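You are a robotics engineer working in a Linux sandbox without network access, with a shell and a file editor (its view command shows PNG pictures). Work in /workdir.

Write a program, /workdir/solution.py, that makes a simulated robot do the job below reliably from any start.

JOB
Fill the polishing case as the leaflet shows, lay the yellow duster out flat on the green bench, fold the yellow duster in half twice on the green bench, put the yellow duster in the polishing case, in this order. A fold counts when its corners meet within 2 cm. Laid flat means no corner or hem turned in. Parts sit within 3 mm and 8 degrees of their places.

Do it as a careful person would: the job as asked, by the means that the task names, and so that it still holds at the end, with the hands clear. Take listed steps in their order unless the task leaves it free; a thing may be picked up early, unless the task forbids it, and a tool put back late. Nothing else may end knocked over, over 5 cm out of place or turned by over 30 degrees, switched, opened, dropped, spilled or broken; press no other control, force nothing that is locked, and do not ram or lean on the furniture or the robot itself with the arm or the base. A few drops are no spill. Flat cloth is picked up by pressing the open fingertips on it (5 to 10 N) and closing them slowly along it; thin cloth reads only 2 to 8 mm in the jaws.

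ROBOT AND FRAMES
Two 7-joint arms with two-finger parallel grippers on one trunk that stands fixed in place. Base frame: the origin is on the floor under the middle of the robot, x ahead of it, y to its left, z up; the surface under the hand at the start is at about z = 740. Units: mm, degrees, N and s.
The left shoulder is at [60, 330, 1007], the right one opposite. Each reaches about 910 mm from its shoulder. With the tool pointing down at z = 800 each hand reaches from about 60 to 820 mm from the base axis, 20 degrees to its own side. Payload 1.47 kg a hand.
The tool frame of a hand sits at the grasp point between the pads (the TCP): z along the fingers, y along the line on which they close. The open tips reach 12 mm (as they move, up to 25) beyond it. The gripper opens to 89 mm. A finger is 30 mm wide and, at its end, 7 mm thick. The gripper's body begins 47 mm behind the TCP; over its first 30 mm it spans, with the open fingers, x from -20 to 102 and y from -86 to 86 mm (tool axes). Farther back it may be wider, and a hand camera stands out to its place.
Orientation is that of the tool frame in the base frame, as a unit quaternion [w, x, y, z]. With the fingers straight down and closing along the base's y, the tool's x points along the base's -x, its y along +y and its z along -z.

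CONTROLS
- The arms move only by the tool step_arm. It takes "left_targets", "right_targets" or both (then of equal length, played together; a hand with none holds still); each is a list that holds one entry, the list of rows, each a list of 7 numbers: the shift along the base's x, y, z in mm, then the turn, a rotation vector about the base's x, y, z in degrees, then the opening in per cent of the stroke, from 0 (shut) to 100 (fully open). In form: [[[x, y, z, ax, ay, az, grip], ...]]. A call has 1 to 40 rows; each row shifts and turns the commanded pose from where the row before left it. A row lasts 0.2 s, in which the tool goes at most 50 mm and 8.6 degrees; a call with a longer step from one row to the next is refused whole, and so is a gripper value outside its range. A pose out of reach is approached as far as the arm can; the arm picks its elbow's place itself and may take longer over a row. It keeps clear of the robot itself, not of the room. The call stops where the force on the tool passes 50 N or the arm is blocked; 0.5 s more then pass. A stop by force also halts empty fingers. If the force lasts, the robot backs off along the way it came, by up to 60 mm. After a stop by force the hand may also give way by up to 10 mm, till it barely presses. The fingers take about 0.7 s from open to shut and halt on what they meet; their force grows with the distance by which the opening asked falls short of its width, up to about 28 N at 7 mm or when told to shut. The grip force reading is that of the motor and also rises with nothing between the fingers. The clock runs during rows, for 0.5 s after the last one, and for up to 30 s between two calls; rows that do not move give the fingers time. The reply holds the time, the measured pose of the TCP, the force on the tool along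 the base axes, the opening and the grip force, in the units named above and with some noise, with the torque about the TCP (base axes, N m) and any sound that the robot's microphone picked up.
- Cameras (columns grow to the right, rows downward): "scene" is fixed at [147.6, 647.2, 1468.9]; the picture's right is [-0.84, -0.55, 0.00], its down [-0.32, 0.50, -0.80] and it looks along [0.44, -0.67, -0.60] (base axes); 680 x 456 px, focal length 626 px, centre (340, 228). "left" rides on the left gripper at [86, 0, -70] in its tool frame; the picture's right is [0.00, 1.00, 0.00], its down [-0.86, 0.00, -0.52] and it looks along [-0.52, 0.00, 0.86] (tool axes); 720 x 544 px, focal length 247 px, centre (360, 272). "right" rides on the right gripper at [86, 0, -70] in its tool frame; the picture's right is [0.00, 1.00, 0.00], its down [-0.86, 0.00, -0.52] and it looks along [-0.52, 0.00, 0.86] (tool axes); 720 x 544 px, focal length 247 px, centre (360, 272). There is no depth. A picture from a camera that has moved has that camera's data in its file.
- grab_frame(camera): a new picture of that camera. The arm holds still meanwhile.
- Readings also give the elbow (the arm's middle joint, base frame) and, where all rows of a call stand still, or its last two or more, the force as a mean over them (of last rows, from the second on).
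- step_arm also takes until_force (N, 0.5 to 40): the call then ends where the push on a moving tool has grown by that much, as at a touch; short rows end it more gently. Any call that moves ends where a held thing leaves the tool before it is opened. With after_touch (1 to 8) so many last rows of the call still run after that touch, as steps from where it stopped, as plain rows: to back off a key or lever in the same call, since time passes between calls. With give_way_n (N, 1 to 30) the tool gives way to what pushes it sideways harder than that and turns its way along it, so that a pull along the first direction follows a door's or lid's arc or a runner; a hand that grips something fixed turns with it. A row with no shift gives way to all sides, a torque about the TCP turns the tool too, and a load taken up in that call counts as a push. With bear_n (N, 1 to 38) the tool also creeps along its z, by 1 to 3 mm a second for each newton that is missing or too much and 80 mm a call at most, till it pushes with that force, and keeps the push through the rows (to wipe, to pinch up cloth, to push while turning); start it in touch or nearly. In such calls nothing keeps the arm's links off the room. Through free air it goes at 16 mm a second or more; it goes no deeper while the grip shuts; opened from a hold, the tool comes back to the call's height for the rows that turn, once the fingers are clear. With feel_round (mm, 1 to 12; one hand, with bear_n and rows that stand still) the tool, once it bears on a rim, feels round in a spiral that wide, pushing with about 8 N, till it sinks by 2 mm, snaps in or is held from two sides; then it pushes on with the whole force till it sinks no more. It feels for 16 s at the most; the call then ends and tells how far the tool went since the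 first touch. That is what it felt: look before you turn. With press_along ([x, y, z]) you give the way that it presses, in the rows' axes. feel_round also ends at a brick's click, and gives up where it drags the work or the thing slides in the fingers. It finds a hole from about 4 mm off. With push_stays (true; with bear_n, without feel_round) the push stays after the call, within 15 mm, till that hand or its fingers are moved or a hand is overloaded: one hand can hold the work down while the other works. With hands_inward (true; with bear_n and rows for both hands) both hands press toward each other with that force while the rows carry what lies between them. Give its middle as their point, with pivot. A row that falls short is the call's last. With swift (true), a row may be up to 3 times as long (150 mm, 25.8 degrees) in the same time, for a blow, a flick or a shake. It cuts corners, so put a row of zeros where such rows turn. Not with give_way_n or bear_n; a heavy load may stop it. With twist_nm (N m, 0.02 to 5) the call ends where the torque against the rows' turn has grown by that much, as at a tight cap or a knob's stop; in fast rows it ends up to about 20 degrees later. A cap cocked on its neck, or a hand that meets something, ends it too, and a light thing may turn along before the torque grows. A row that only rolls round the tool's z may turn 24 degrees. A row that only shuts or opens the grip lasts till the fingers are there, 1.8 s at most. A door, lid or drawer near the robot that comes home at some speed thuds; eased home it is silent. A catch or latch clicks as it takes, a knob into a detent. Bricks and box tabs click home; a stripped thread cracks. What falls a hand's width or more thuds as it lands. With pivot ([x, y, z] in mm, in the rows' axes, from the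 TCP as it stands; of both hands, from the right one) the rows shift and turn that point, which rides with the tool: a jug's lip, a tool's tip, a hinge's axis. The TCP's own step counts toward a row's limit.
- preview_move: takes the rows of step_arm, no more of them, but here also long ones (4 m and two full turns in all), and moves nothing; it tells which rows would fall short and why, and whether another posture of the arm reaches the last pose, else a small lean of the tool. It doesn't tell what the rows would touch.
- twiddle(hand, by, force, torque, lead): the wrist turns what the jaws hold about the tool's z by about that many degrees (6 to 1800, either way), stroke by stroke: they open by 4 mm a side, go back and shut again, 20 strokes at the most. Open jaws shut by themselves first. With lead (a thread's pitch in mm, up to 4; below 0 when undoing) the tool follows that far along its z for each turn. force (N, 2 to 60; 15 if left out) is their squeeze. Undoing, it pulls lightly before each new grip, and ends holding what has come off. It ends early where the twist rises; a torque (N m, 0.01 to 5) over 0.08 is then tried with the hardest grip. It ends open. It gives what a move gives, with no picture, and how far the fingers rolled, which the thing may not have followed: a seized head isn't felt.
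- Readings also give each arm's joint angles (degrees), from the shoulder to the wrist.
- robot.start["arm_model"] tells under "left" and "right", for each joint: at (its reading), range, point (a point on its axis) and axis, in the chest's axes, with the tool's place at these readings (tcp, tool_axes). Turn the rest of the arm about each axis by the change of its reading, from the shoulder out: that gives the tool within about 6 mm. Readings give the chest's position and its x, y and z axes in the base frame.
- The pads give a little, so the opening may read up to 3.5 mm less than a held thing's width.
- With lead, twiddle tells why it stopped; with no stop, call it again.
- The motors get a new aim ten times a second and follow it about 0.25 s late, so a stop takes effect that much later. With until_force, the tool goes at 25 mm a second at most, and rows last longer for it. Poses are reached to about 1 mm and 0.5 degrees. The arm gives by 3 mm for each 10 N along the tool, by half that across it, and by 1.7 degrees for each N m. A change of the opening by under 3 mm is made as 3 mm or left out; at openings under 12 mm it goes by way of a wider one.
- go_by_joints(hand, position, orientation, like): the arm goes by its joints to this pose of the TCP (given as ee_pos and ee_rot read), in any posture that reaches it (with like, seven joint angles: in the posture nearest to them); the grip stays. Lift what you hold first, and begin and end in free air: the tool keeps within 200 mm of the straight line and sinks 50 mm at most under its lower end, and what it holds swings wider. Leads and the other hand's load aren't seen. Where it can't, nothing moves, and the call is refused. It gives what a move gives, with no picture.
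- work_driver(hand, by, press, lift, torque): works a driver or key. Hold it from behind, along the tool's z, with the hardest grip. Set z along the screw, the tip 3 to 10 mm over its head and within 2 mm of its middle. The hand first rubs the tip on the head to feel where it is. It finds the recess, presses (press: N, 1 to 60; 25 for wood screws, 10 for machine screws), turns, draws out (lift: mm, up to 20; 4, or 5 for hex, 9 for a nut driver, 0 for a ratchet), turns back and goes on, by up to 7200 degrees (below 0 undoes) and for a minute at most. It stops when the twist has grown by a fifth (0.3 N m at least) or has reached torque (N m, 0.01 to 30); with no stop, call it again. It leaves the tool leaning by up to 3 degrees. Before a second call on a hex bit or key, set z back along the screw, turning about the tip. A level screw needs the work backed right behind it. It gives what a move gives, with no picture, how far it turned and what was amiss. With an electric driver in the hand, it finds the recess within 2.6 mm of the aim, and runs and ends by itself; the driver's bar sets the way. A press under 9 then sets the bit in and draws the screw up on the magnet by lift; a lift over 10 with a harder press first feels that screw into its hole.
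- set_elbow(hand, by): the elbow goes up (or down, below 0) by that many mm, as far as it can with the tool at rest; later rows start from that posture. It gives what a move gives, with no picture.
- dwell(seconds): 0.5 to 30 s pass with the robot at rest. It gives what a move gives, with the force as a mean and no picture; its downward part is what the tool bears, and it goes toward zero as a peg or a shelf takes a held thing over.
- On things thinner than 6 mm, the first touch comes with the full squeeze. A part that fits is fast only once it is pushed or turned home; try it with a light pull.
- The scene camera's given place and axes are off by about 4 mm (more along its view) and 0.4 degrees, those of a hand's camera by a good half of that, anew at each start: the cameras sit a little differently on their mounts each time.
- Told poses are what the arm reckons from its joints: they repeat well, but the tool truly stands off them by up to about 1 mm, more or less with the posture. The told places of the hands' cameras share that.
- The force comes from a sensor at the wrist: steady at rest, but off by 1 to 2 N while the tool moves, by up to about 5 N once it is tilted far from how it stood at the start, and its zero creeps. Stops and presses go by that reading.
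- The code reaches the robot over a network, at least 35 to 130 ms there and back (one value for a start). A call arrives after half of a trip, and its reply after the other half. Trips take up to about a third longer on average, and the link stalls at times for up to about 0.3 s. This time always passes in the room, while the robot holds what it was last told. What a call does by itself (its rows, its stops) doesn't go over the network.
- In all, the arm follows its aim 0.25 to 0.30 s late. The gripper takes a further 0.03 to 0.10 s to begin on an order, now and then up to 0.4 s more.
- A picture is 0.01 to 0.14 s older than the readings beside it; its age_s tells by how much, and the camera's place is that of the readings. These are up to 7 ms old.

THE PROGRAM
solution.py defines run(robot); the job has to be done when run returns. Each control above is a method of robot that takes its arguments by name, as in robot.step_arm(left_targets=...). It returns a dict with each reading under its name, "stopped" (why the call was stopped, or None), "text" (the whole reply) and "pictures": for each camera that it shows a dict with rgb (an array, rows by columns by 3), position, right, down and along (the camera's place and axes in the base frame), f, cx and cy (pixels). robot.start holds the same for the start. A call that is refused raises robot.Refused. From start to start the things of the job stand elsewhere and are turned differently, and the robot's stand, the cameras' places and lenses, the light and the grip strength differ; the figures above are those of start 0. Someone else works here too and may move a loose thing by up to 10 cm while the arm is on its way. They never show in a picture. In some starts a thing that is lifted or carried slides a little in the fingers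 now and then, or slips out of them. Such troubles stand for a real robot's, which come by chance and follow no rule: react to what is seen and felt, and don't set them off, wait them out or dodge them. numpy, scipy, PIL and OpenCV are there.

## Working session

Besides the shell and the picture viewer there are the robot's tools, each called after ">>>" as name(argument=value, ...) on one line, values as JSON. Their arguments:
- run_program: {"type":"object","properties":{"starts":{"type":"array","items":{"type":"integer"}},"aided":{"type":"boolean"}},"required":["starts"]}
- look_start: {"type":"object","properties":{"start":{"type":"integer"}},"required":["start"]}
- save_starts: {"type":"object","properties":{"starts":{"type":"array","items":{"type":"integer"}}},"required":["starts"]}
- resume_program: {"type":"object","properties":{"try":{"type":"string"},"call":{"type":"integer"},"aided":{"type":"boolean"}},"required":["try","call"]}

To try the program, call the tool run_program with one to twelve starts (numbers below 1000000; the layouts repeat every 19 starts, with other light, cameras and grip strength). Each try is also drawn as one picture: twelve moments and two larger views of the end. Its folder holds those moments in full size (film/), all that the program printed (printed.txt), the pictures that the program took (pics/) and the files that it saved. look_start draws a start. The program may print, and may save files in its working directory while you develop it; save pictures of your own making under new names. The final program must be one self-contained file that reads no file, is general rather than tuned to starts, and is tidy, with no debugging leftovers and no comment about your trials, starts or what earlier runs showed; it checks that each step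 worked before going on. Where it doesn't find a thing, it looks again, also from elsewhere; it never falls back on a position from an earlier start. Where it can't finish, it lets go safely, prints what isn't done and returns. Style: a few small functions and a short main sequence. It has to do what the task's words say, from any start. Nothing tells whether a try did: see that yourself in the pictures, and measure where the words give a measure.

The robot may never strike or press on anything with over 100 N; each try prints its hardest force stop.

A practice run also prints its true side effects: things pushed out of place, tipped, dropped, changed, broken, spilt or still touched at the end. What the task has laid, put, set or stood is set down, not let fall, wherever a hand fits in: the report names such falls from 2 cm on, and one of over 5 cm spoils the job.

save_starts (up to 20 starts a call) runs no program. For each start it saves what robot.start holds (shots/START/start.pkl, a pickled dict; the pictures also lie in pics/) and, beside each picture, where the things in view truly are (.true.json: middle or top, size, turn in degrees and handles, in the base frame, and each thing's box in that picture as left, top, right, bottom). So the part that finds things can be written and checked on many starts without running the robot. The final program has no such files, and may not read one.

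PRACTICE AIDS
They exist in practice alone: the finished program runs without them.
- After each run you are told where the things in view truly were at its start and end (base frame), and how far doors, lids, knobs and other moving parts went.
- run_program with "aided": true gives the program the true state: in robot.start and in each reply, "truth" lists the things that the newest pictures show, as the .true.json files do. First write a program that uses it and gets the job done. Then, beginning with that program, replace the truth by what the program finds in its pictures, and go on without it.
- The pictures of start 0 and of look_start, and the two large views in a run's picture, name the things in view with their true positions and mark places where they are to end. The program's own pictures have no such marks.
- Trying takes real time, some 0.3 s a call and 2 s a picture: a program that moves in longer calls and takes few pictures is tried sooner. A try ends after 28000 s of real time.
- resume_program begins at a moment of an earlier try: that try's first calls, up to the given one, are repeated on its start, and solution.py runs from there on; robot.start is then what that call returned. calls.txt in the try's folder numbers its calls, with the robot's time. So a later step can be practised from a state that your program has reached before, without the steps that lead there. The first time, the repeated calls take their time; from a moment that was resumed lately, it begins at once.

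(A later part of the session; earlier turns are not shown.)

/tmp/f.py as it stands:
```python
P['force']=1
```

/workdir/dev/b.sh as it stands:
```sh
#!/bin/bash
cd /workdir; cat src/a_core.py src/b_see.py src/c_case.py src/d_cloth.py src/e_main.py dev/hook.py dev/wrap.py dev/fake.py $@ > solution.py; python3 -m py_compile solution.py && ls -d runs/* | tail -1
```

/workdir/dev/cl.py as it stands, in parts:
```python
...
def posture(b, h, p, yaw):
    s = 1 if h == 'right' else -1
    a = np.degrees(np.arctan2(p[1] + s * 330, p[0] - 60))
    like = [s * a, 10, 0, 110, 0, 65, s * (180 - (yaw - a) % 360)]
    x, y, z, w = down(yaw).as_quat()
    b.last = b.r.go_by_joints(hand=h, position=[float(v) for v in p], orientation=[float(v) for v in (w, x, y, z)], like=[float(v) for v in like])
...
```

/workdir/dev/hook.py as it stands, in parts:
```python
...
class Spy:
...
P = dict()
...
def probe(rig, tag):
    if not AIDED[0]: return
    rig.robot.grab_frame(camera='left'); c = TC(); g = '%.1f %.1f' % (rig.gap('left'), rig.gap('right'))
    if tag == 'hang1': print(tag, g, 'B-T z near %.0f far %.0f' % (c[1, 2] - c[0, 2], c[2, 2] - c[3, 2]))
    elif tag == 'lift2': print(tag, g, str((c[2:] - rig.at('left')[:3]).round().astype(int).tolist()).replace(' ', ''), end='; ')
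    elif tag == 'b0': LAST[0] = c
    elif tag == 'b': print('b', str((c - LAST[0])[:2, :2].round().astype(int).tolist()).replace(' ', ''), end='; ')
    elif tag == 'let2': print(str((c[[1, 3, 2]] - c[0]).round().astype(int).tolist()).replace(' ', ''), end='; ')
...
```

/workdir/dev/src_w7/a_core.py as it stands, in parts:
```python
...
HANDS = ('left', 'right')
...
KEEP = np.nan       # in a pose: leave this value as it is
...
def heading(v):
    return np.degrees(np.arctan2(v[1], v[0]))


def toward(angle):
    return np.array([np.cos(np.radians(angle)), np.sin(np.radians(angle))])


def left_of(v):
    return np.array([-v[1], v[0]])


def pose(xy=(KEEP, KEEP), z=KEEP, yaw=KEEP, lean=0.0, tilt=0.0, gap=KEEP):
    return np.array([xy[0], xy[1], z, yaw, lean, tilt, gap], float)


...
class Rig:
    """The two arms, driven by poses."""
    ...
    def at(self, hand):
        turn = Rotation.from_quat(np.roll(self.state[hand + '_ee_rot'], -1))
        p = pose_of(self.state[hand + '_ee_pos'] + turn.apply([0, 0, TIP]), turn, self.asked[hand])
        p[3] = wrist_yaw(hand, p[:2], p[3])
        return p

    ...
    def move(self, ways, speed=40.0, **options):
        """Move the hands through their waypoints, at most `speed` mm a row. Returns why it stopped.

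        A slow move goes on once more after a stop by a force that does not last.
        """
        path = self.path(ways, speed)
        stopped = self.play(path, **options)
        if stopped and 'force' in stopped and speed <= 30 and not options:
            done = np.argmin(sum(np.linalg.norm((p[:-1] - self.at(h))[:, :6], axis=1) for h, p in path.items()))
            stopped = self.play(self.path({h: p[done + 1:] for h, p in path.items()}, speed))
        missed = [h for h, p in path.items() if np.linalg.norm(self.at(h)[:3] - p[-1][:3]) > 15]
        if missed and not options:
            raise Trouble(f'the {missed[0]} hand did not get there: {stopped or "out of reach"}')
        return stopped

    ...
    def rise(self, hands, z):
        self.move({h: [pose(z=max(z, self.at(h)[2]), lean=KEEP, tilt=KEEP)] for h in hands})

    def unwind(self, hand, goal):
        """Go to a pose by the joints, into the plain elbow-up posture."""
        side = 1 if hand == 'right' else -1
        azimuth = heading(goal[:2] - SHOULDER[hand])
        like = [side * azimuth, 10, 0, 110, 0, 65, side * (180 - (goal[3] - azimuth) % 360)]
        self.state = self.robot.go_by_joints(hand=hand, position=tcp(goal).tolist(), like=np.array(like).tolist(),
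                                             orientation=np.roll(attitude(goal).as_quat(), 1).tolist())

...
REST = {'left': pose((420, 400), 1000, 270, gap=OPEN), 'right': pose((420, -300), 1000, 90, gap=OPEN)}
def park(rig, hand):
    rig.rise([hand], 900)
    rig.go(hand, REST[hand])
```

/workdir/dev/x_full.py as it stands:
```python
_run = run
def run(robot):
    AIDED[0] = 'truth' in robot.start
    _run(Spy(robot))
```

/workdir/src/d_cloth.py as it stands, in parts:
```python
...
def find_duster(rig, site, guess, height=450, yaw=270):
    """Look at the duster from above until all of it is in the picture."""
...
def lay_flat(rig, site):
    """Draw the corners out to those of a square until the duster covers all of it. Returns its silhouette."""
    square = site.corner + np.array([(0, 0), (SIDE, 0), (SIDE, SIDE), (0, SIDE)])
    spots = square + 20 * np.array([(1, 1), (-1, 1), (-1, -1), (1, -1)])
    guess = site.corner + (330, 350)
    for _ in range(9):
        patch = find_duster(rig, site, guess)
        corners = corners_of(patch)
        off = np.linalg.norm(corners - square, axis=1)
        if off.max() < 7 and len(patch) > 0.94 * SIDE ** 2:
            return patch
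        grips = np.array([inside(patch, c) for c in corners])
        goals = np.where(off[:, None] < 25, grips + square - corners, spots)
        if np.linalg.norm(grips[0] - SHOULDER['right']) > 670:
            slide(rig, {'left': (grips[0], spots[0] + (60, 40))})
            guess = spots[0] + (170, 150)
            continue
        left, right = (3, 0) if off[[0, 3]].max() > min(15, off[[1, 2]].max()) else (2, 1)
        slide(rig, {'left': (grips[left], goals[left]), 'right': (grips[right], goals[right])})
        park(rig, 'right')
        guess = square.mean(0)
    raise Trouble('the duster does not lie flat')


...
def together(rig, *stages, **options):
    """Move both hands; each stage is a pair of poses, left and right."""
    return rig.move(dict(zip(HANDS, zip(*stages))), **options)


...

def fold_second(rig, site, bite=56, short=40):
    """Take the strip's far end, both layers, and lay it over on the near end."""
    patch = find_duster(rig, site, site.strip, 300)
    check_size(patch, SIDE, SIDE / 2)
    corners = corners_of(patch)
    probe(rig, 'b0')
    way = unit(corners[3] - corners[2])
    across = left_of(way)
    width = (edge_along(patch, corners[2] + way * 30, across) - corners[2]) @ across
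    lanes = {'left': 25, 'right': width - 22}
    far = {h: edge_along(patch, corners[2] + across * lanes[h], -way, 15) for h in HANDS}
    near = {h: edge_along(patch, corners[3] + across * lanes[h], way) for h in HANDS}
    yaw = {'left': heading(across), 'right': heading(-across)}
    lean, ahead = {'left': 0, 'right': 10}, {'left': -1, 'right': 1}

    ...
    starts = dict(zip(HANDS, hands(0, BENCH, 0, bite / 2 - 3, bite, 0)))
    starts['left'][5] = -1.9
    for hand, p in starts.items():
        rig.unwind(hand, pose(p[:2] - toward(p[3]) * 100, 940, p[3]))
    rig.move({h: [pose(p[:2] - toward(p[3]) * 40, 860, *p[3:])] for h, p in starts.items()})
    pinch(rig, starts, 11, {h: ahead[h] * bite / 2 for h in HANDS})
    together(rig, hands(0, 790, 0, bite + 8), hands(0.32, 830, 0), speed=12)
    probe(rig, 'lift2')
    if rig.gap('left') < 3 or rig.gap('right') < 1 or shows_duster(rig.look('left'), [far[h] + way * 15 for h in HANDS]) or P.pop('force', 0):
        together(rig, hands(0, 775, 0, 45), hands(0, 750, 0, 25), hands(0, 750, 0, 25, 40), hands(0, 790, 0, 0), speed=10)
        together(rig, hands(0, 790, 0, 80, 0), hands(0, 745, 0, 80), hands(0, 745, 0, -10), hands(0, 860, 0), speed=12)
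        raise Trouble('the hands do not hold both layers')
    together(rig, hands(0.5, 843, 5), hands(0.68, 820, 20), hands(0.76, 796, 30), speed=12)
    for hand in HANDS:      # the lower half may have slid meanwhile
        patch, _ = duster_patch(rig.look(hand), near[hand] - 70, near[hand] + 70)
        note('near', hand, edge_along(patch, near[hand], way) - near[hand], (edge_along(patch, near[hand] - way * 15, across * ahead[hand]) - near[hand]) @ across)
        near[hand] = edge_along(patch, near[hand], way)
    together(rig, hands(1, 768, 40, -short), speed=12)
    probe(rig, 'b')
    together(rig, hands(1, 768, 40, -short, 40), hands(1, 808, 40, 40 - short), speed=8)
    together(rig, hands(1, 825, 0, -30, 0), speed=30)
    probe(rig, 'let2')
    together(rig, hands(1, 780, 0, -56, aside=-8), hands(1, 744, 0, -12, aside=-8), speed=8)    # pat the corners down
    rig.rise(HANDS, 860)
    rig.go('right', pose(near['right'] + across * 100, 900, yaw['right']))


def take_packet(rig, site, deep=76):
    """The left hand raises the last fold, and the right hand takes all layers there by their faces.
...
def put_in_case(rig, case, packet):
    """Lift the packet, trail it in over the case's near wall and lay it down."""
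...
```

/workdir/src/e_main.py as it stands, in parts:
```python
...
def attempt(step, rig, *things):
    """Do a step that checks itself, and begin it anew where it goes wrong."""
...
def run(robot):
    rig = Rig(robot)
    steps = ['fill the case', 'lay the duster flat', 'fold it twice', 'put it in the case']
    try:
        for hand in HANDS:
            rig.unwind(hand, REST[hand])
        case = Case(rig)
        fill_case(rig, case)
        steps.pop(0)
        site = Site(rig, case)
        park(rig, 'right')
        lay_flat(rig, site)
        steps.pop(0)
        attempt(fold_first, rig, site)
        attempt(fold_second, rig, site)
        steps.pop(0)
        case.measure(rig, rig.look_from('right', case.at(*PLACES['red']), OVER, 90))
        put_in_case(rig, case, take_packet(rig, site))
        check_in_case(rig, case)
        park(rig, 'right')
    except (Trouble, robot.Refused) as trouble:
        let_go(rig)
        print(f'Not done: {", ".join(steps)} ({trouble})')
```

View /workdir/dev/a.png

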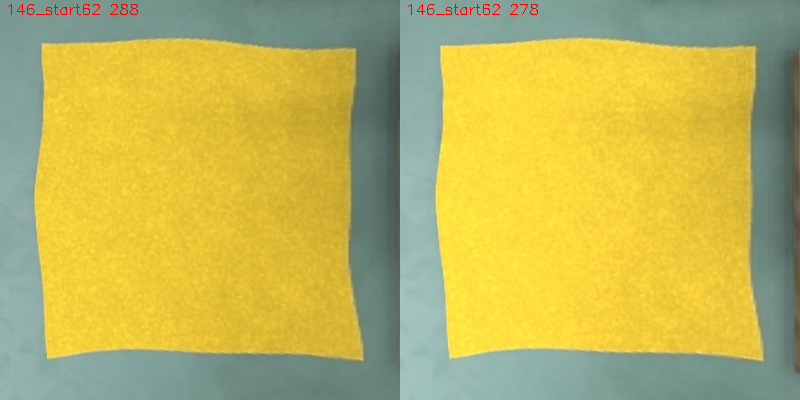

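```bash
cd /workdir; python3 - <<'E'
s=open('src/d_cloth.py').read()
s=s.replace("""    for _ in range(9):
        patch = find_duster(rig, site, guess)""","""    for slack in range(6, 17):      # a hemmed cloth is never quite square
        patch = find_duster(rig, site, guess)""")
s=s.replace("if off.max() < 7 and len(patch)","if off.max() < slack and len(patch)")
open('src/d_cloth.py','w').write(s)
s=open('src/a_core.py').read()
s=s.replace("p[-1][:3]) > 15]","p[-1][:3]) > 25]")
open('src/a_core.py','w').write(s)
E
cat > dev/x_p.py <<'E'
def run(robot):
    rig = Rig(Spy(robot))
    for h in HANDS: rig.unwind(h, REST[h])
    for crease, cx, angle, T, spread in [(15,475,8,40,5),(15,475,8,30,5),(65,475,8,40,5),(65,475,8,30,5),(65,475,8,25,5),(65,475,18,35,5),(65,475,0,35,5),(65,475,8,35,0),(-25,475,8,35,5)]:
        way = -toward(angle); across = left_of(way); mid = np.array([cx, crease + 75.])
        lanes = {'left': -52, 'right': 55}
        far = {h: mid - way * 155 + across * lanes[h] for h in HANDS}; near = {h: mid + way * 152 + across * lanes[h] for h in HANDS}
        yaw = {'left': heading(across), 'right': heading(-across)}
        lean, ahead = {'left': spread, 'right': 20 - spread}, {'left': -1, 'right': 1}
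        def hands(share, z, tilt, more=0.0, gap=KEEP):
            return [pose(far[h] + (near[h] - far[h]) * share + way * more, z, yaw[h], lean[h], -tilt * ahead[h], gap) for h in HANDS]
        for hand, p in zip(HANDS, hands(0.1, 0, 0)): rig.unwind(hand, pose(p[:2] - toward(p[3]) * 100, 940, p[3]))
        out = []
        for stage in [hands(0.1, 830, 0, 0, 0), hands(0.5, 843, 5), hands(0.68, 820, 20), hands(0.76, 796, T - 10)], [hands(1, 768, T, -40)], [hands(1, 788, T, -40 + 20 * np.tan(np.radians(T)))], [hands(1, 808, T - 15, -10)], [hands(1, 825, 0, -30)]:
            try: together(rig, *stage, speed=20)
            except Trouble: pass
            out.append('/'.join('%d,%d' % (np.linalg.norm((rig.at(h) - g)[:3]), np.abs((rig.at(h) - g)[4:6]).max()) for h, g in zip(HANDS, stage[-1])))
            if len(out) == 2: j = np.round(rig.state['left_joint angles']).astype(int).tolist()
        print(crease, cx, angle, T, spread, *out, j)
        rig.rise(HANDS, 900)
        for h in HANDS: park(rig, h)
E
dev/b.sh dev/x_p.py
```

```text
runs/146_start62
```

>>> run_program(starts=[1], aided=true)

```text
start 1: the program ran to its end; ended at 226 s after 110 calls; force stops 0; side effects: none; picture: runs/147_start1/film.png
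truly, at the start (base frame, mm): white compound bar middle [390.0, -189.0, 771.0], turned -172.0 degrees; red compound bar middle [431.0, -245.0, 783.0], turned -28.0 degrees; blue compound bar middle [379.0, -531.0, 771.0], turned -52.0 degrees; hard buffing wheel middle [423.0, -460.0, 762.0], turned -90.0 degrees; yellow duster middle [714.0, 233.0, 753.0], its own corners [[601.0, 157.0, 741.0], [819.0, 162.0, 741.0], [814.0, 319.0, 741.0], [613.0, 317.0, 741.0]], 40% lying open; green bench top [745.0, -292.0, 740.0], turned -90.0 degrees; polishing case top [584.0, -318.0, 758.0], turned -90.0 degrees; polishing case middle [584.0, -365.0, 779.0], turned -90.0 degrees; polishing board middle [542.0, -365.0, 746.0], turned -90.0 degrees
truly, at the end (base frame, mm): white compound bar middle [390.0, -189.0, 771.0], turned -172.0 degrees; red compound bar middle [431.0, -245.0, 783.0], turned -28.0 degrees; blue compound bar middle [379.0, -531.0, 771.0], turned -52.0 degrees; hard buffing wheel middle [423.0, -460.0, 762.0], turned -90.0 degrees; yellow duster middle [714.0, 233.0, 753.0], its own corners [[601.0, 157.0, 741.0], [819.0, 162.0, 741.0], [814.0, 319.0, 741.0], [613.0, 317.0, 741.0]], 40% lying open; green bench top [745.0, -292.0, 740.0], turned -90.0 degrees; polishing case top [584.0, -318.0, 758.0], turned -90.0 degrees; polishing board middle [542.0, -365.0, 746.0], turned -90.0 degrees; polishing case middle [584.0, -365.0, 779.0], turned -90.0 degrees; red tape gun middle [744.0, 479.0, 769.0], turned 10.0 degrees
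truly, parts that move: brown carton right bottom flap turns from 90 (shut) to 0 (open) degrees: -0 at the start, -0 to -0 on the way, -0 at the end
15 475 8 40 5 0,0/1,0 30,6/14,3 40,6/15,1 1,0/1,0 0,0/0,0 [-38, -28, 77, 168, -34, -9, 176]
15 475 8 30 5 1,0/0,0 0,0/0,0 0,0/0,0 0,0/0,0 15,8/8,4 [-32, -49, 103, 160, 96, 18, 82]
65 475 8 40 5 0,0/1,0 0,0/1,0 0,0/1,0 1,0/1,0 0,0/0,0 [150, 56, -69, 164, 128, 13, 60]
65 475 8 30 5 1,0/1,0 20,4/14,3 14,2/1,0 0,0/1,0 1,0/0,0 [-23, -17, 50, 172, -31, -5, 157]
65 475 8 25 5 0,0/0,0 7,1/0,0 0,0/0,0 0,0/1,0 0,0/0,0 [-21, -16, 48, 172, -31, -4, 158]
65 475 18 35 5 0,0/1,0 26,6/14,3 34,6/13,1 0,0/0,0 0,0/1,0 [-26, -23, 64, 169, -30, 1, 176]
65 475 0 35 5 2,0/0,0 14,3/11,3 24,3/13,1 0,0/0,0 0,0/0,0 [12, -1, 35, 176, 42, -28, 92]
65 475 8 35 0 1,0/1,0 23,5/14,3 31,5/13,1 0,0/1,0 0,0/1,0 [-30, -23, 61, 170, -44, -1, 175]
-25 475 8 35 5 1,0/0,0 0,0/0,0 0,0/1,0 1,0/1,0 1,0/0,0 [-39, -32, 104, 166, 16, -8, 151]
```

```bash
cd /workdir; python3 - <<'E'
s=open('dev/x_p.py').read()
s=s.replace("for crease, cx, angle, T, spread in [(15,475,8,40,5),(15,475,8,30,5),(65,475,8,40,5),(65,475,8,30,5),(65,475,8,25,5),(65,475,18,35,5),(65,475,0,35,5),(65,475,8,35,0),(-25,475,8,35,5)]:",
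"for crease, cx, angle, T, spread, el in [(15,475,8,40,5,0),(65,475,8,40,5,0),(15,475,8,40,5,-40),(65,475,8,40,5,-40),(15,475,8,40,5,-90),(65,475,8,40,5,-90),(15,475,8,40,5,-150),(65,475,8,40,5,-150),(-25,475,8,40,5,-90)]:")
s=s.replace("""            try: together(rig, *stage, speed=20)
            except Trouble: pass
""","""            try: together(rig, *stage, speed=20)
            except Trouble: pass
            if len(out) == 0 and el:
                rig.state = robot.set_elbow(hand='left', by=el); print(np.round(rig.state['left_elbow']), end=' ')
            if len(out) == 1 and not el:
                for _ in range(3):
                    print([round(np.linalg.norm((rig.at(h) - g)[:3])) for h, g in zip(HANDS, stage[-1])], end=' ')
                    try: together(rig, *stage, speed=5)
                    except Trouble: pass
""")
s=s.replace("[hands(0.1, 830, 0, 0, 0), hands(0.5, 843, 5), hands(0.68, 820, 20), hands(0.76, 796, T - 10)], [hands(1, 768, T, -40)],","[hands(0.1, 830, 0, 0, 0), hands(0.32, 830, 0)], [hands(0.5, 843, 5), hands(0.68, 820, 20), hands(0.76, 796, T - 10), hands(1, 768, T, -40)],")
s=s.replace("together(rig, *stage, speed=5)","together(rig, stage[-1], speed=5)")
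s=s.replace("print(crease, cx, angle, T, spread, *out, j)","print(crease, el, *out, j)")
open('dev/x_p.py','w').write(s)
E
dev/b.sh dev/x_p.py
```

```text
runs/147_start1
```

>>> run_program(starts=[1], aided=true)

```text
start 1: the program ran to its end; ended at 258 s after 123 calls; force stops 0; side effects: none; picture: runs/148_start1/film.png
truly, at the start (base frame, mm): white compound bar middle [390.0, -189.0, 771.0], turned -172.0 degrees; red compound bar middle [431.0, -245.0, 783.0], turned -28.0 degrees; blue compound bar middle [379.0, -531.0, 771.0], turned -52.0 degrees; hard buffing wheel middle [423.0, -460.0, 762.0], turned -90.0 degrees; yellow duster middle [714.0, 233.0, 753.0], its own corners [[601.0, 157.0, 741.0], [819.0, 162.0, 741.0], [814.0, 319.0, 741.0], [613.0, 317.0, 741.0]], 40% lying open; green bench top [745.0, -292.0, 740.0], turned -90.0 degrees; polishing case top [584.0, -318.0, 758.0], turned -90.0 degrees; polishing case middle [584.0, -365.0, 779.0], turned -90.0 degrees; polishing board middle [542.0, -365.0, 746.0], turned -90.0 degrees
truly, at the end (base frame, mm): white compound bar middle [390.0, -189.0, 771.0], turned -172.0 degrees; red compound bar middle [431.0, -245.0, 783.0], turned -28.0 degrees; blue compound bar middle [379.0, -531.0, 771.0], turned -52.0 degrees; hard buffing wheel middle [423.0, -460.0, 762.0], turned -90.0 degrees; yellow duster middle [714.0, 233.0, 753.0], its own corners [[601.0, 157.0, 741.0], [819.0, 162.0, 741.0], [814.0, 319.0, 741.0], [613.0, 317.0, 741.0]], 40% lying open; green bench top [745.0, -292.0, 740.0], turned -90.0 degrees; polishing case top [584.0, -318.0, 758.0], turned -90.0 degrees; polishing board middle [542.0, -365.0, 746.0], turned -90.0 degrees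; polishing case middle [584.0, -365.0, 779.0], turned -90.0 degrees; red tape gun middle [744.0, 479.0, 769.0], turned 10.0 degrees
truly, parts that move: brown carton right bottom flap turns from 90 (shut) to 0 (open) degrees: -0 at the start, -0 to -0 on the way, -0 at the end
[1, 1] [1, 0] [1, 1] 15 0 0,0/1,0 0,0/0,0 0,0/0,0 1,0/0,0 0,0/0,0 [126, 26, -52, 167, 59, -22, 117]
[1, 1] [1, 1] [1, 1] 65 0 0,0/1,0 0,0/1,0 1,0/1,0 0,0/0,0 1,0/1,0 [150, 54, -69, 163, 128, 12, 59]
[ 213.  417. 1247.] 15 -40 0,0/0,0 29,7/14,3 39,7/15,1 0,0/0,0 0,0/0,0 [-38, -28, 78, 168, -30, -9, 173]
[ 195.  437. 1250.] 65 -40 0,0/0,0 39,9/28,6 47,9/26,4 0,0/0,0 0,0/0,0 [-35, -24, 59, 171, -48, -11, 172]
[ 241.  473. 1195.] 15 -90 1,0/0,0 35,8/29,7 44,8/25,4 0,0/0,0 0,0/0,0 [-34, -24, 76, 168, -19, -6, 161]
[ 218.  501. 1193.] 65 -90 1,0/0,0 43,10/29,6 51,10/26,4 0,0/1,0 0,0/0,0 [-29, -22, 56, 172, -32, -8, 159]
[ 262.  507. 1135.] 15 -150 2,0/0,0 35,8/29,6 44,8/25,4 0,0/0,0 0,0/0,0 [-35, -24, 76, 168, -18, -6, 161]
[ 233.  535. 1136.] 65 -150 0,0/0,0 51,12/43,9 57,12/34,6 0,0/0,0 1,0/0,0 [-18, -19, 56, 171, 13, -3, 124]
[ 261.  454. 1188.] -25 -90 1,0/0,0 0,0/0,0 26,0/26,0 1,0/1,0 1,0/0,0 [-38, -38, 106, 167, 12, -10, 160]
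```

```bash
cd /workdir; python3 - <<'E'
s=open('src/a_core.py').read()
s=s.replace('''    def unwind(self, hand, goal):
        """Go to a pose by the joints, into the plain elbow-up posture."""''','''    def unwind(self, hand, goal, swivel=0):
        """Go to a pose by the joints, with the elbow up, or swivelled inward from there."""''')
s=s.replace("like = [side * azimuth, 10, 0, 110,","like = [side * azimuth + swivel, 10, -swivel, 110,")
open('src/a_core.py','w').write(s)
E
cat > dev/x_p.py <<'E'
def run(robot):
    rig = Rig(Spy(robot))
    for h in HANDS: rig.unwind(h, REST[h])
    for sw, crease, cx in [(s, c, x) for s in (25, 50) for c, x in ((-25, 470), (15, 470), (15, 480), (65, 470), (65, 482), (15, 535))]:
        angle, T, spread = 8, 40, 5
        way = -toward(angle); across = left_of(way); mid = np.array([cx, crease + 75.])
        lanes = {'left': -52, 'right': 55}
        far = {h: mid - way * 155 + across * lanes[h] for h in HANDS}; near = {h: mid + way * 152 + across * lanes[h] for h in HANDS}
        yaw = {'left': heading(across), 'right': heading(-across)}
        lean, ahead = {'left': spread, 'right': 20 - spread}, {'left': -1, 'right': 1}
        def hands(share, z, tilt, more=0.0, gap=KEEP):
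            return [pose(far[h] + (near[h] - far[h]) * share + way * more, z, yaw[h], lean[h], -tilt * ahead[h], gap) for h in HANDS]
        for hand, p in zip(HANDS, hands(0.1, 0, 0)): rig.unwind(hand, pose(p[:2] - toward(p[3]) * 100, 940, p[3]), sw * (hand == 'left'))
        out = [np.round(rig.state['left_elbow'][1])]
        for stage in [hands(0.1, 830, 0, 0, 0), hands(0.1, 760, 0), hands(0.32, 830, 0)], [hands(0.5, 843, 5), hands(0.68, 820, 20), hands(0.76, 796, T - 10)], [hands(1, 768, T, -40)], [hands(1, 808, T, 0)], [hands(1, 825, 0, -30)]:
            try: together(rig, *stage, speed=12)
            except Trouble: pass
            out.append('/'.join('%d' % np.linalg.norm((rig.at(h) - g)[:3]) for h, g in zip(HANDS, stage[-1])))
            if len(out) == 2: out.append(np.round(rig.state['left_elbow'][1]))
            if len(out) == 5: j = np.round(rig.state['left_joint angles']).astype(int).tolist()
        print(sw, crease, cx, *out, j)
        rig.rise(HANDS, 900)
        for h in HANDS: park(rig, h)
E
dev/b.sh dev/x_p.py
```

```text
runs/148_start1
```

>>> run_program(starts=[1], aided=true)

```text
start 1: the program ran to its end; ended at 364 s after 146 calls; force stops 0; side effects: none; picture: runs/149_start1/film.png
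truly, at the start (base frame, mm): white compound bar middle [390.0, -189.0, 771.0], turned -172.0 degrees; red compound bar middle [431.0, -245.0, 783.0], turned -28.0 degrees; blue compound bar middle [379.0, -531.0, 771.0], turned -52.0 degrees; hard buffing wheel middle [423.0, -460.0, 762.0], turned -90.0 degrees; yellow duster middle [714.0, 233.0, 753.0], its own corners [[601.0, 157.0, 741.0], [819.0, 162.0, 741.0], [814.0, 319.0, 741.0], [613.0, 317.0, 741.0]], 40% lying open; green bench top [745.0, -292.0, 740.0], turned -90.0 degrees; polishing case top [584.0, -318.0, 758.0], turned -90.0 degrees; polishing case middle [584.0, -365.0, 779.0], turned -90.0 degrees; polishing board middle [542.0, -365.0, 746.0], turned -90.0 degrees
truly, at the end (base frame, mm): white compound bar middle [390.0, -189.0, 771.0], turned -172.0 degrees; red compound bar middle [431.0, -245.0, 783.0], turned -28.0 degrees; blue compound bar middle [379.0, -531.0, 771.0], turned -52.0 degrees; hard buffing wheel middle [423.0, -460.0, 762.0], turned -90.0 degrees; yellow duster middle [714.0, 233.0, 753.0], its own corners [[601.0, 155.0, 741.0], [819.0, 162.0, 741.0], [814.0, 319.0, 741.0], [613.0, 317.0, 741.0]], 40% lying open; green bench top [745.0, -292.0, 740.0], turned -90.0 degrees; polishing case top [584.0, -318.0, 758.0], turned -90.0 degrees; polishing board middle [542.0, -365.0, 746.0], turned -90.0 degrees; polishing case middle [584.0, -365.0, 779.0], turned -90.0 degrees; red tape gun middle [744.0, 479.0, 769.0], turned 10.0 degrees
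truly, parts that move: brown carton right bottom flap turns from 90 (shut) to 0 (open) degrees: -0 at the start, -0 to -0 on the way, -0 at the end
25 -25 470 288.0 1/1 263.0 0/0 0/0 0/0 0/0 [138, 37, -57, 159, 72, -10, 111]
25 15 470 299.0 1/1 278.0 0/1 32/21 68/52 0/1 [-35, -26, 74, 168, -36, -7, 176]
25 15 480 295.0 0/1 273.0 0/0 27/22 64/52 0/1 [-40, -29, 80, 168, -34, -11, 176]
25 65 470 311.0 1/1 295.0 1/0 42/33 71/58 1/1 [-31, -23, 54, 170, -53, -8, 176]
25 65 482 307.0 0/2 290.0 0/0 39/32 71/57 0/0 [-42, -24, 63, 169, -53, -12, 176]
25 15 535 304.0 1/0 281.0 0/0 0/0 0/0 0/1 [110, 29, -53, 163, 34, -24, 127]
50 -25 470 262.0 1/1 233.0 1/0 0/0 0/0 0/1 [136, 36, -55, 158, 77, -12, 106]
50 15 470 278.0 1/1 253.0 1/0 1/0 0/0 1/0 [146, 49, -65, 157, 117, 3, 70]
50 15 480 268.0 1/1 246.0 0/1 1/0 0/0 0/1 [144, 50, -65, 156, 118, 4, 68]
50 65 470 289.0 1/1 271.0 0/0 42/32 72/58 0/0 [-33, -24, 56, 170, -53, -10, 176]
50 65 482 287.0 1/1 269.0 0/0 0/0 0/1 0/1 [147, 54, -70, 162, 130, 12, 55]
50 15 535 255.0 1/0 230.0 0/0 0/0 0/0 0/0 [113, 30, -58, 164, 28, -23, 132]
```

```bash
cd /workdir; sed -i 's/for s in (25, 50)/for s in (75, 100)/; s/((-25, 470), (15, 470), (15, 480), (65, 470), (65, 482), (15, 535))/((-25, 470), (15, 470), (65, 465), (75, 472), (65, 505), (15, 535))/' dev/x_p.py; dev/b.sh dev/x_p.py
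```

```text
runs/149_start1
```

>>> run_program(starts=[1], aided=true)

```text
start 1: the program crashed; ended at 117 s after 46 calls; force stops 0; side effects: none; picture: runs/150_start1/film.png
truly, at the start (base frame, mm): white compound bar middle [390.0, -189.0, 771.0], turned -172.0 degrees; red compound bar middle [431.0, -245.0, 783.0], turned -28.0 degrees; blue compound bar middle [379.0, -531.0, 771.0], turned -52.0 degrees; hard buffing wheel middle [423.0, -460.0, 762.0], turned -90.0 degrees; yellow duster middle [714.0, 233.0, 753.0], its own corners [[601.0, 157.0, 741.0], [819.0, 162.0, 741.0], [814.0, 319.0, 741.0], [613.0, 317.0, 741.0]], 40% lying open; green bench top [745.0, -292.0, 740.0], turned -90.0 degrees; polishing case top [584.0, -318.0, 758.0], turned -90.0 degrees; polishing case middle [584.0, -365.0, 779.0], turned -90.0 degrees; polishing board middle [542.0, -365.0, 746.0], turned -90.0 degrees
truly, at the end (base frame, mm): white compound bar middle [390.0, -189.0, 771.0], turned -172.0 degrees; red compound bar middle [431.0, -245.0, 783.0], turned -28.0 degrees; blue compound bar middle [379.0, -531.0, 771.0], turned -52.0 degrees; hard buffing wheel middle [423.0, -460.0, 762.0], turned -90.0 degrees; yellow duster middle [714.0, 233.0, 753.0], its own corners [[601.0, 157.0, 741.0], [819.0, 162.0, 741.0], [814.0, 319.0, 741.0], [613.0, 317.0, 741.0]], 40% lying open; green bench top [745.0, -292.0, 740.0], turned -90.0 degrees; polishing case top [584.0, -318.0, 758.0], turned -90.0 degrees
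truly, parts that move: brown carton right bottom flap turns from 90 (shut) to 0 (open) degrees: -0 at the start, -0 to -0 on the way, -0 at the end
75 -25 470 233.0 0/1 204.0 0/1 0/0 0/0 0/0 [130, 33, -50, 156, 85, -16, 97]
75 15 470 247.0 1/0 220.0 0/1 0/0 0/0 0/0 [149, 53, -66, 158, 114, 7, 76]
75 65 465 263.0 1/0 246.0 0/0 42/33 73/58 0/0 [-31, -24, 55, 172, -52, -10, 176]
75 75 472 259.0 1/0 244.0 1/0 0/0 0/0 11/5 [151, 54, -70, 164, 130, 12, 57]
Traceback (most recent call last):
  File "solution.py", line 1000, in run
    rig.rise(HANDS, 900)
    ~~~~~~~~^^^^^^^^^^^^
  File "solution.py", line 188, in rise
    self.move({h: [pose(z=max(z, self.at(h)[2]), lean=KEEP, tilt=KEEP)] for h in hands})
    ~~~~~~~~~^^^^^^^^^^^^^^^^^^^^^^^^^^^^^^^^^^^^^^^^^^^^^^^^^^^^^^^^^^^^^^^^^^^^^^^^^^^
  File "solution.py", line 178, in move
    raise Trouble(f'the {missed[0]} hand did not get there: {stopped or "out of reach"}')
<run_path>.Trouble: the left hand did not get there: out of reach
```

```bash
cd /workdir; python3 - <<'E'
s=open('src/a_core.py').read()
s=s.replace('''    def unwind(self, hand, goal, swivel=0):
        """Go to a pose by the joints, with the elbow up, or swivelled inward from there."""''','''    def unwind(self, hand, goal):
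        """Go to a pose by the joints, into the plain elbow-up posture."""''')
s=s.replace("like = [side * azimuth + swivel, 10, -swivel, 110,","like = [side * azimuth, 10, 0, 110,")
open('src/a_core.py','w').write(s)
s=open('src/d_cloth.py').read()
s=s.replace("hands(0.68, 820, 20), hands(0.76, 796, 30)","hands(0.68, 820, T/2), hands(0.76, 796, T*.75)")
s=s.replace("together(rig, hands(1, 768, 40, -short), speed=12)","together(rig, hands(1, Z, T, -short), speed=12)")
s=s.replace("together(rig, hands(1, 768, 40, -short, 40), hands(1, 808, 40, 40 - short), speed=8)","together(rig, hands(1, Z, T, -short, 40), hands(1, 808, T - 15, 30 - short), speed=8)")
s=s.replace("    probe(rig, 'b0')\n","    probe(rig, 'b0'); T, Z, short = P['T'], P['Z'], P['short']\n")
open('src/d_cloth.py','w').write(s)
E
echo "P.update(T=24,Z=762,short=36)" > /tmp/f.py; dev/b.sh dev/x_2.py /tmp/f.py
```

```text
runs/150_start1
```

>>> resume_program(try="134_start1", call=56, aided=true)

```text
start 1: the program ran to its end; ended at 158 s after 30 calls; force stops 0; side effects: none; picture: runs/151_start1/film.png
truly, at the start (base frame, mm): white compound bar middle [390.0, -189.0, 771.0], turned -172.0 degrees; red compound bar middle [431.0, -245.0, 783.0], turned -28.0 degrees; blue compound bar middle [379.0, -531.0, 771.0], turned -52.0 degrees; hard buffing wheel middle [423.0, -460.0, 762.0], turned -90.0 degrees; yellow duster middle [714.0, 233.0, 753.0], its own corners [[601.0, 157.0, 741.0], [819.0, 162.0, 741.0], [814.0, 319.0, 741.0], [613.0, 317.0, 741.0]], 40% lying open; green bench top [745.0, -292.0, 740.0], turned -90.0 degrees; polishing case top [584.0, -318.0, 758.0], turned -90.0 degrees; polishing case middle [584.0, -365.0, 779.0], turned -90.0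 degrees; polishing board middle [542.0, -365.0, 746.0], turned -90.0 degrees
truly, at the end (base frame, mm): white compound bar middle [390.0, -189.0, 771.0], turned -172.0 degrees; red compound bar middle [431.0, -245.0, 783.0], turned -28.0 degrees; blue compound bar middle [379.0, -531.0, 771.0], turned -52.0 degrees; hard buffing wheel middle [423.0, -460.0, 762.0], turned -90.0 degrees; yellow duster middle [446.0, 16.0, 744.0], its own corners [[365.0, 81.0, 742.0], [372.0, 75.0, 741.0], [367.0, 73.0, 745.0], [363.0, 76.0, 744.0]], 27% lying open; green bench top [745.0, -292.0, 740.0], turned -90.0 degrees; polishing case top [584.0, -318.0, 758.0], turned -90.0 degrees; polishing board middle [542.0, -365.0, 746.0], turned -90.0 degrees; polishing case middle [584.0, -365.0, 779.0], turned -90.0 degrees
size [161.0, 322.0] 1.03 fold1 bottom-top near (5, -8) far (6, -5) len 303
pinch 4.9 10.6; lift2 4.9 11.0 [[-1,23,-3],[-1,27,2]]; b [[-6,-2],[-5,0]]; [[7,-5,-1],[-2,-5,2],[2,-8,3]]; size [158.0, 161.0] 1.05 fold2 spread 10 B1,T2,B2-T1 [[7,-6,-1],[-2,-5,2],[2,-8,3]]
```

>>> resume_program(try="134_start40", call=47, aided=true)

```text
start 40: the program ran to its end; ended at 147 s after 30 calls; force stops 0; side effects: none; picture: runs/152_start40/film.png
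truly, at the start (base frame, mm): white compound bar middle [389.0, -290.0, 783.0], turned 0.0 degrees; red compound bar middle [366.0, -218.0, 783.0], turned 150.0 degrees; blue compound bar middle [371.0, -341.0, 783.0], turned 42.0 degrees; hard buffing wheel middle [327.0, -404.0, 758.0], turned 8.0 degrees; yellow duster middle [691.0, 271.0, 753.0], its own corners [[583.0, 189.0, 741.0], [800.0, 207.0, 741.0], [787.0, 363.0, 741.0], [585.0, 349.0, 741.0]], 39% lying open; green bench top [695.0, -192.0, 740.0], turned -90.0 degrees; polishing case top [534.0, -218.0, 758.0], turned -90.0 degrees; polishing case middle [534.0, -265.0, 779.0], turned -90.0 degrees; polishing board middle [492.0, -265.0, 746.0], turned -90.0 degrees
truly, at the end (base frame, mm): white compound bar middle [389.0, -290.0, 783.0], turned 0.0 degrees; red compound bar middle [366.0, -218.0, 783.0], turned 150.0 degrees; blue compound bar middle [371.0, -341.0, 783.0], turned 42.0 degrees; hard buffing wheel middle [327.0, -404.0, 758.0], turned 8.0 degrees; yellow duster middle [419.0, 21.0, 744.0], its own corners [[339.0, 84.0, 741.0], [350.0, 81.0, 741.0], [338.0, 82.0, 745.0], [334.0, 83.0, 744.0]], 28% lying open; green bench top [695.0, -192.0, 740.0], turned -90.0 degrees; polishing case top [534.0, -218.0, 758.0], turned -90.0 degrees; polishing board middle [492.0, -265.0, 746.0], turned -90.0 degrees; polishing case middle [534.0, -265.0, 779.0], turned -90.0 degrees; polishing leaflet middle [838.0, -98.0, 873.0], turned -75.0 degrees
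size [163.0, 325.0] 1.05 fold1 bottom-top near (8, -5) far (6, -3) len 303
pinch 6.5 4.7; lift2 5.9 4.0 [[-1,23,-3],[0,24,3]]; b [[5,1],[7,2]]; [[11,-3,0],[-5,-1,3],[-1,-2,4]]; size [161.0, 163.0] 1.1 fold2 spread 16 B1,T2,B2-T1 [[11,-3,0],[-5,-1,3],[-1,-2,4]]
```

```bash
cd /workdir; python3 - <<'E'
s=open('src/d_cloth.py').read()
s=s.replace("hands(0.68, 820, T/2), hands(0.76, 796, T*.75)","hands(0.68, 820, 12), hands(0.76, 796, 17)")
s=s.replace("together(rig, hands(1, Z, T, -short), speed=12)","together(rig, hands(1, 761, 22, -short), speed=12)")
s=s.replace("together(rig, hands(1, Z, T, -short, 40), hands(1, 808, T - 15, 30 - short), speed=8)","together(rig, hands(1, 761, 22, -short, 40), hands(1, 808, 8, 30 - short), speed=8)")
s=s.replace("; T, Z, short = P['T'], P['Z'], P['short']\n","\n").replace("short=40","short=37").replace(" or P.pop('force', 0)","")
open('src/d_cloth.py','w').write(s)
s=open('src/e_main.py').read()
s=s.replace("put_in_case(rig, case, take_packet(rig, site))","put_in_case(rig, case, attempt(take_packet, rig, site))")
open('src/e_main.py','w').write(s)
E
dev/b.sh dev/x_full.py
```

```text
runs/152_start40
```

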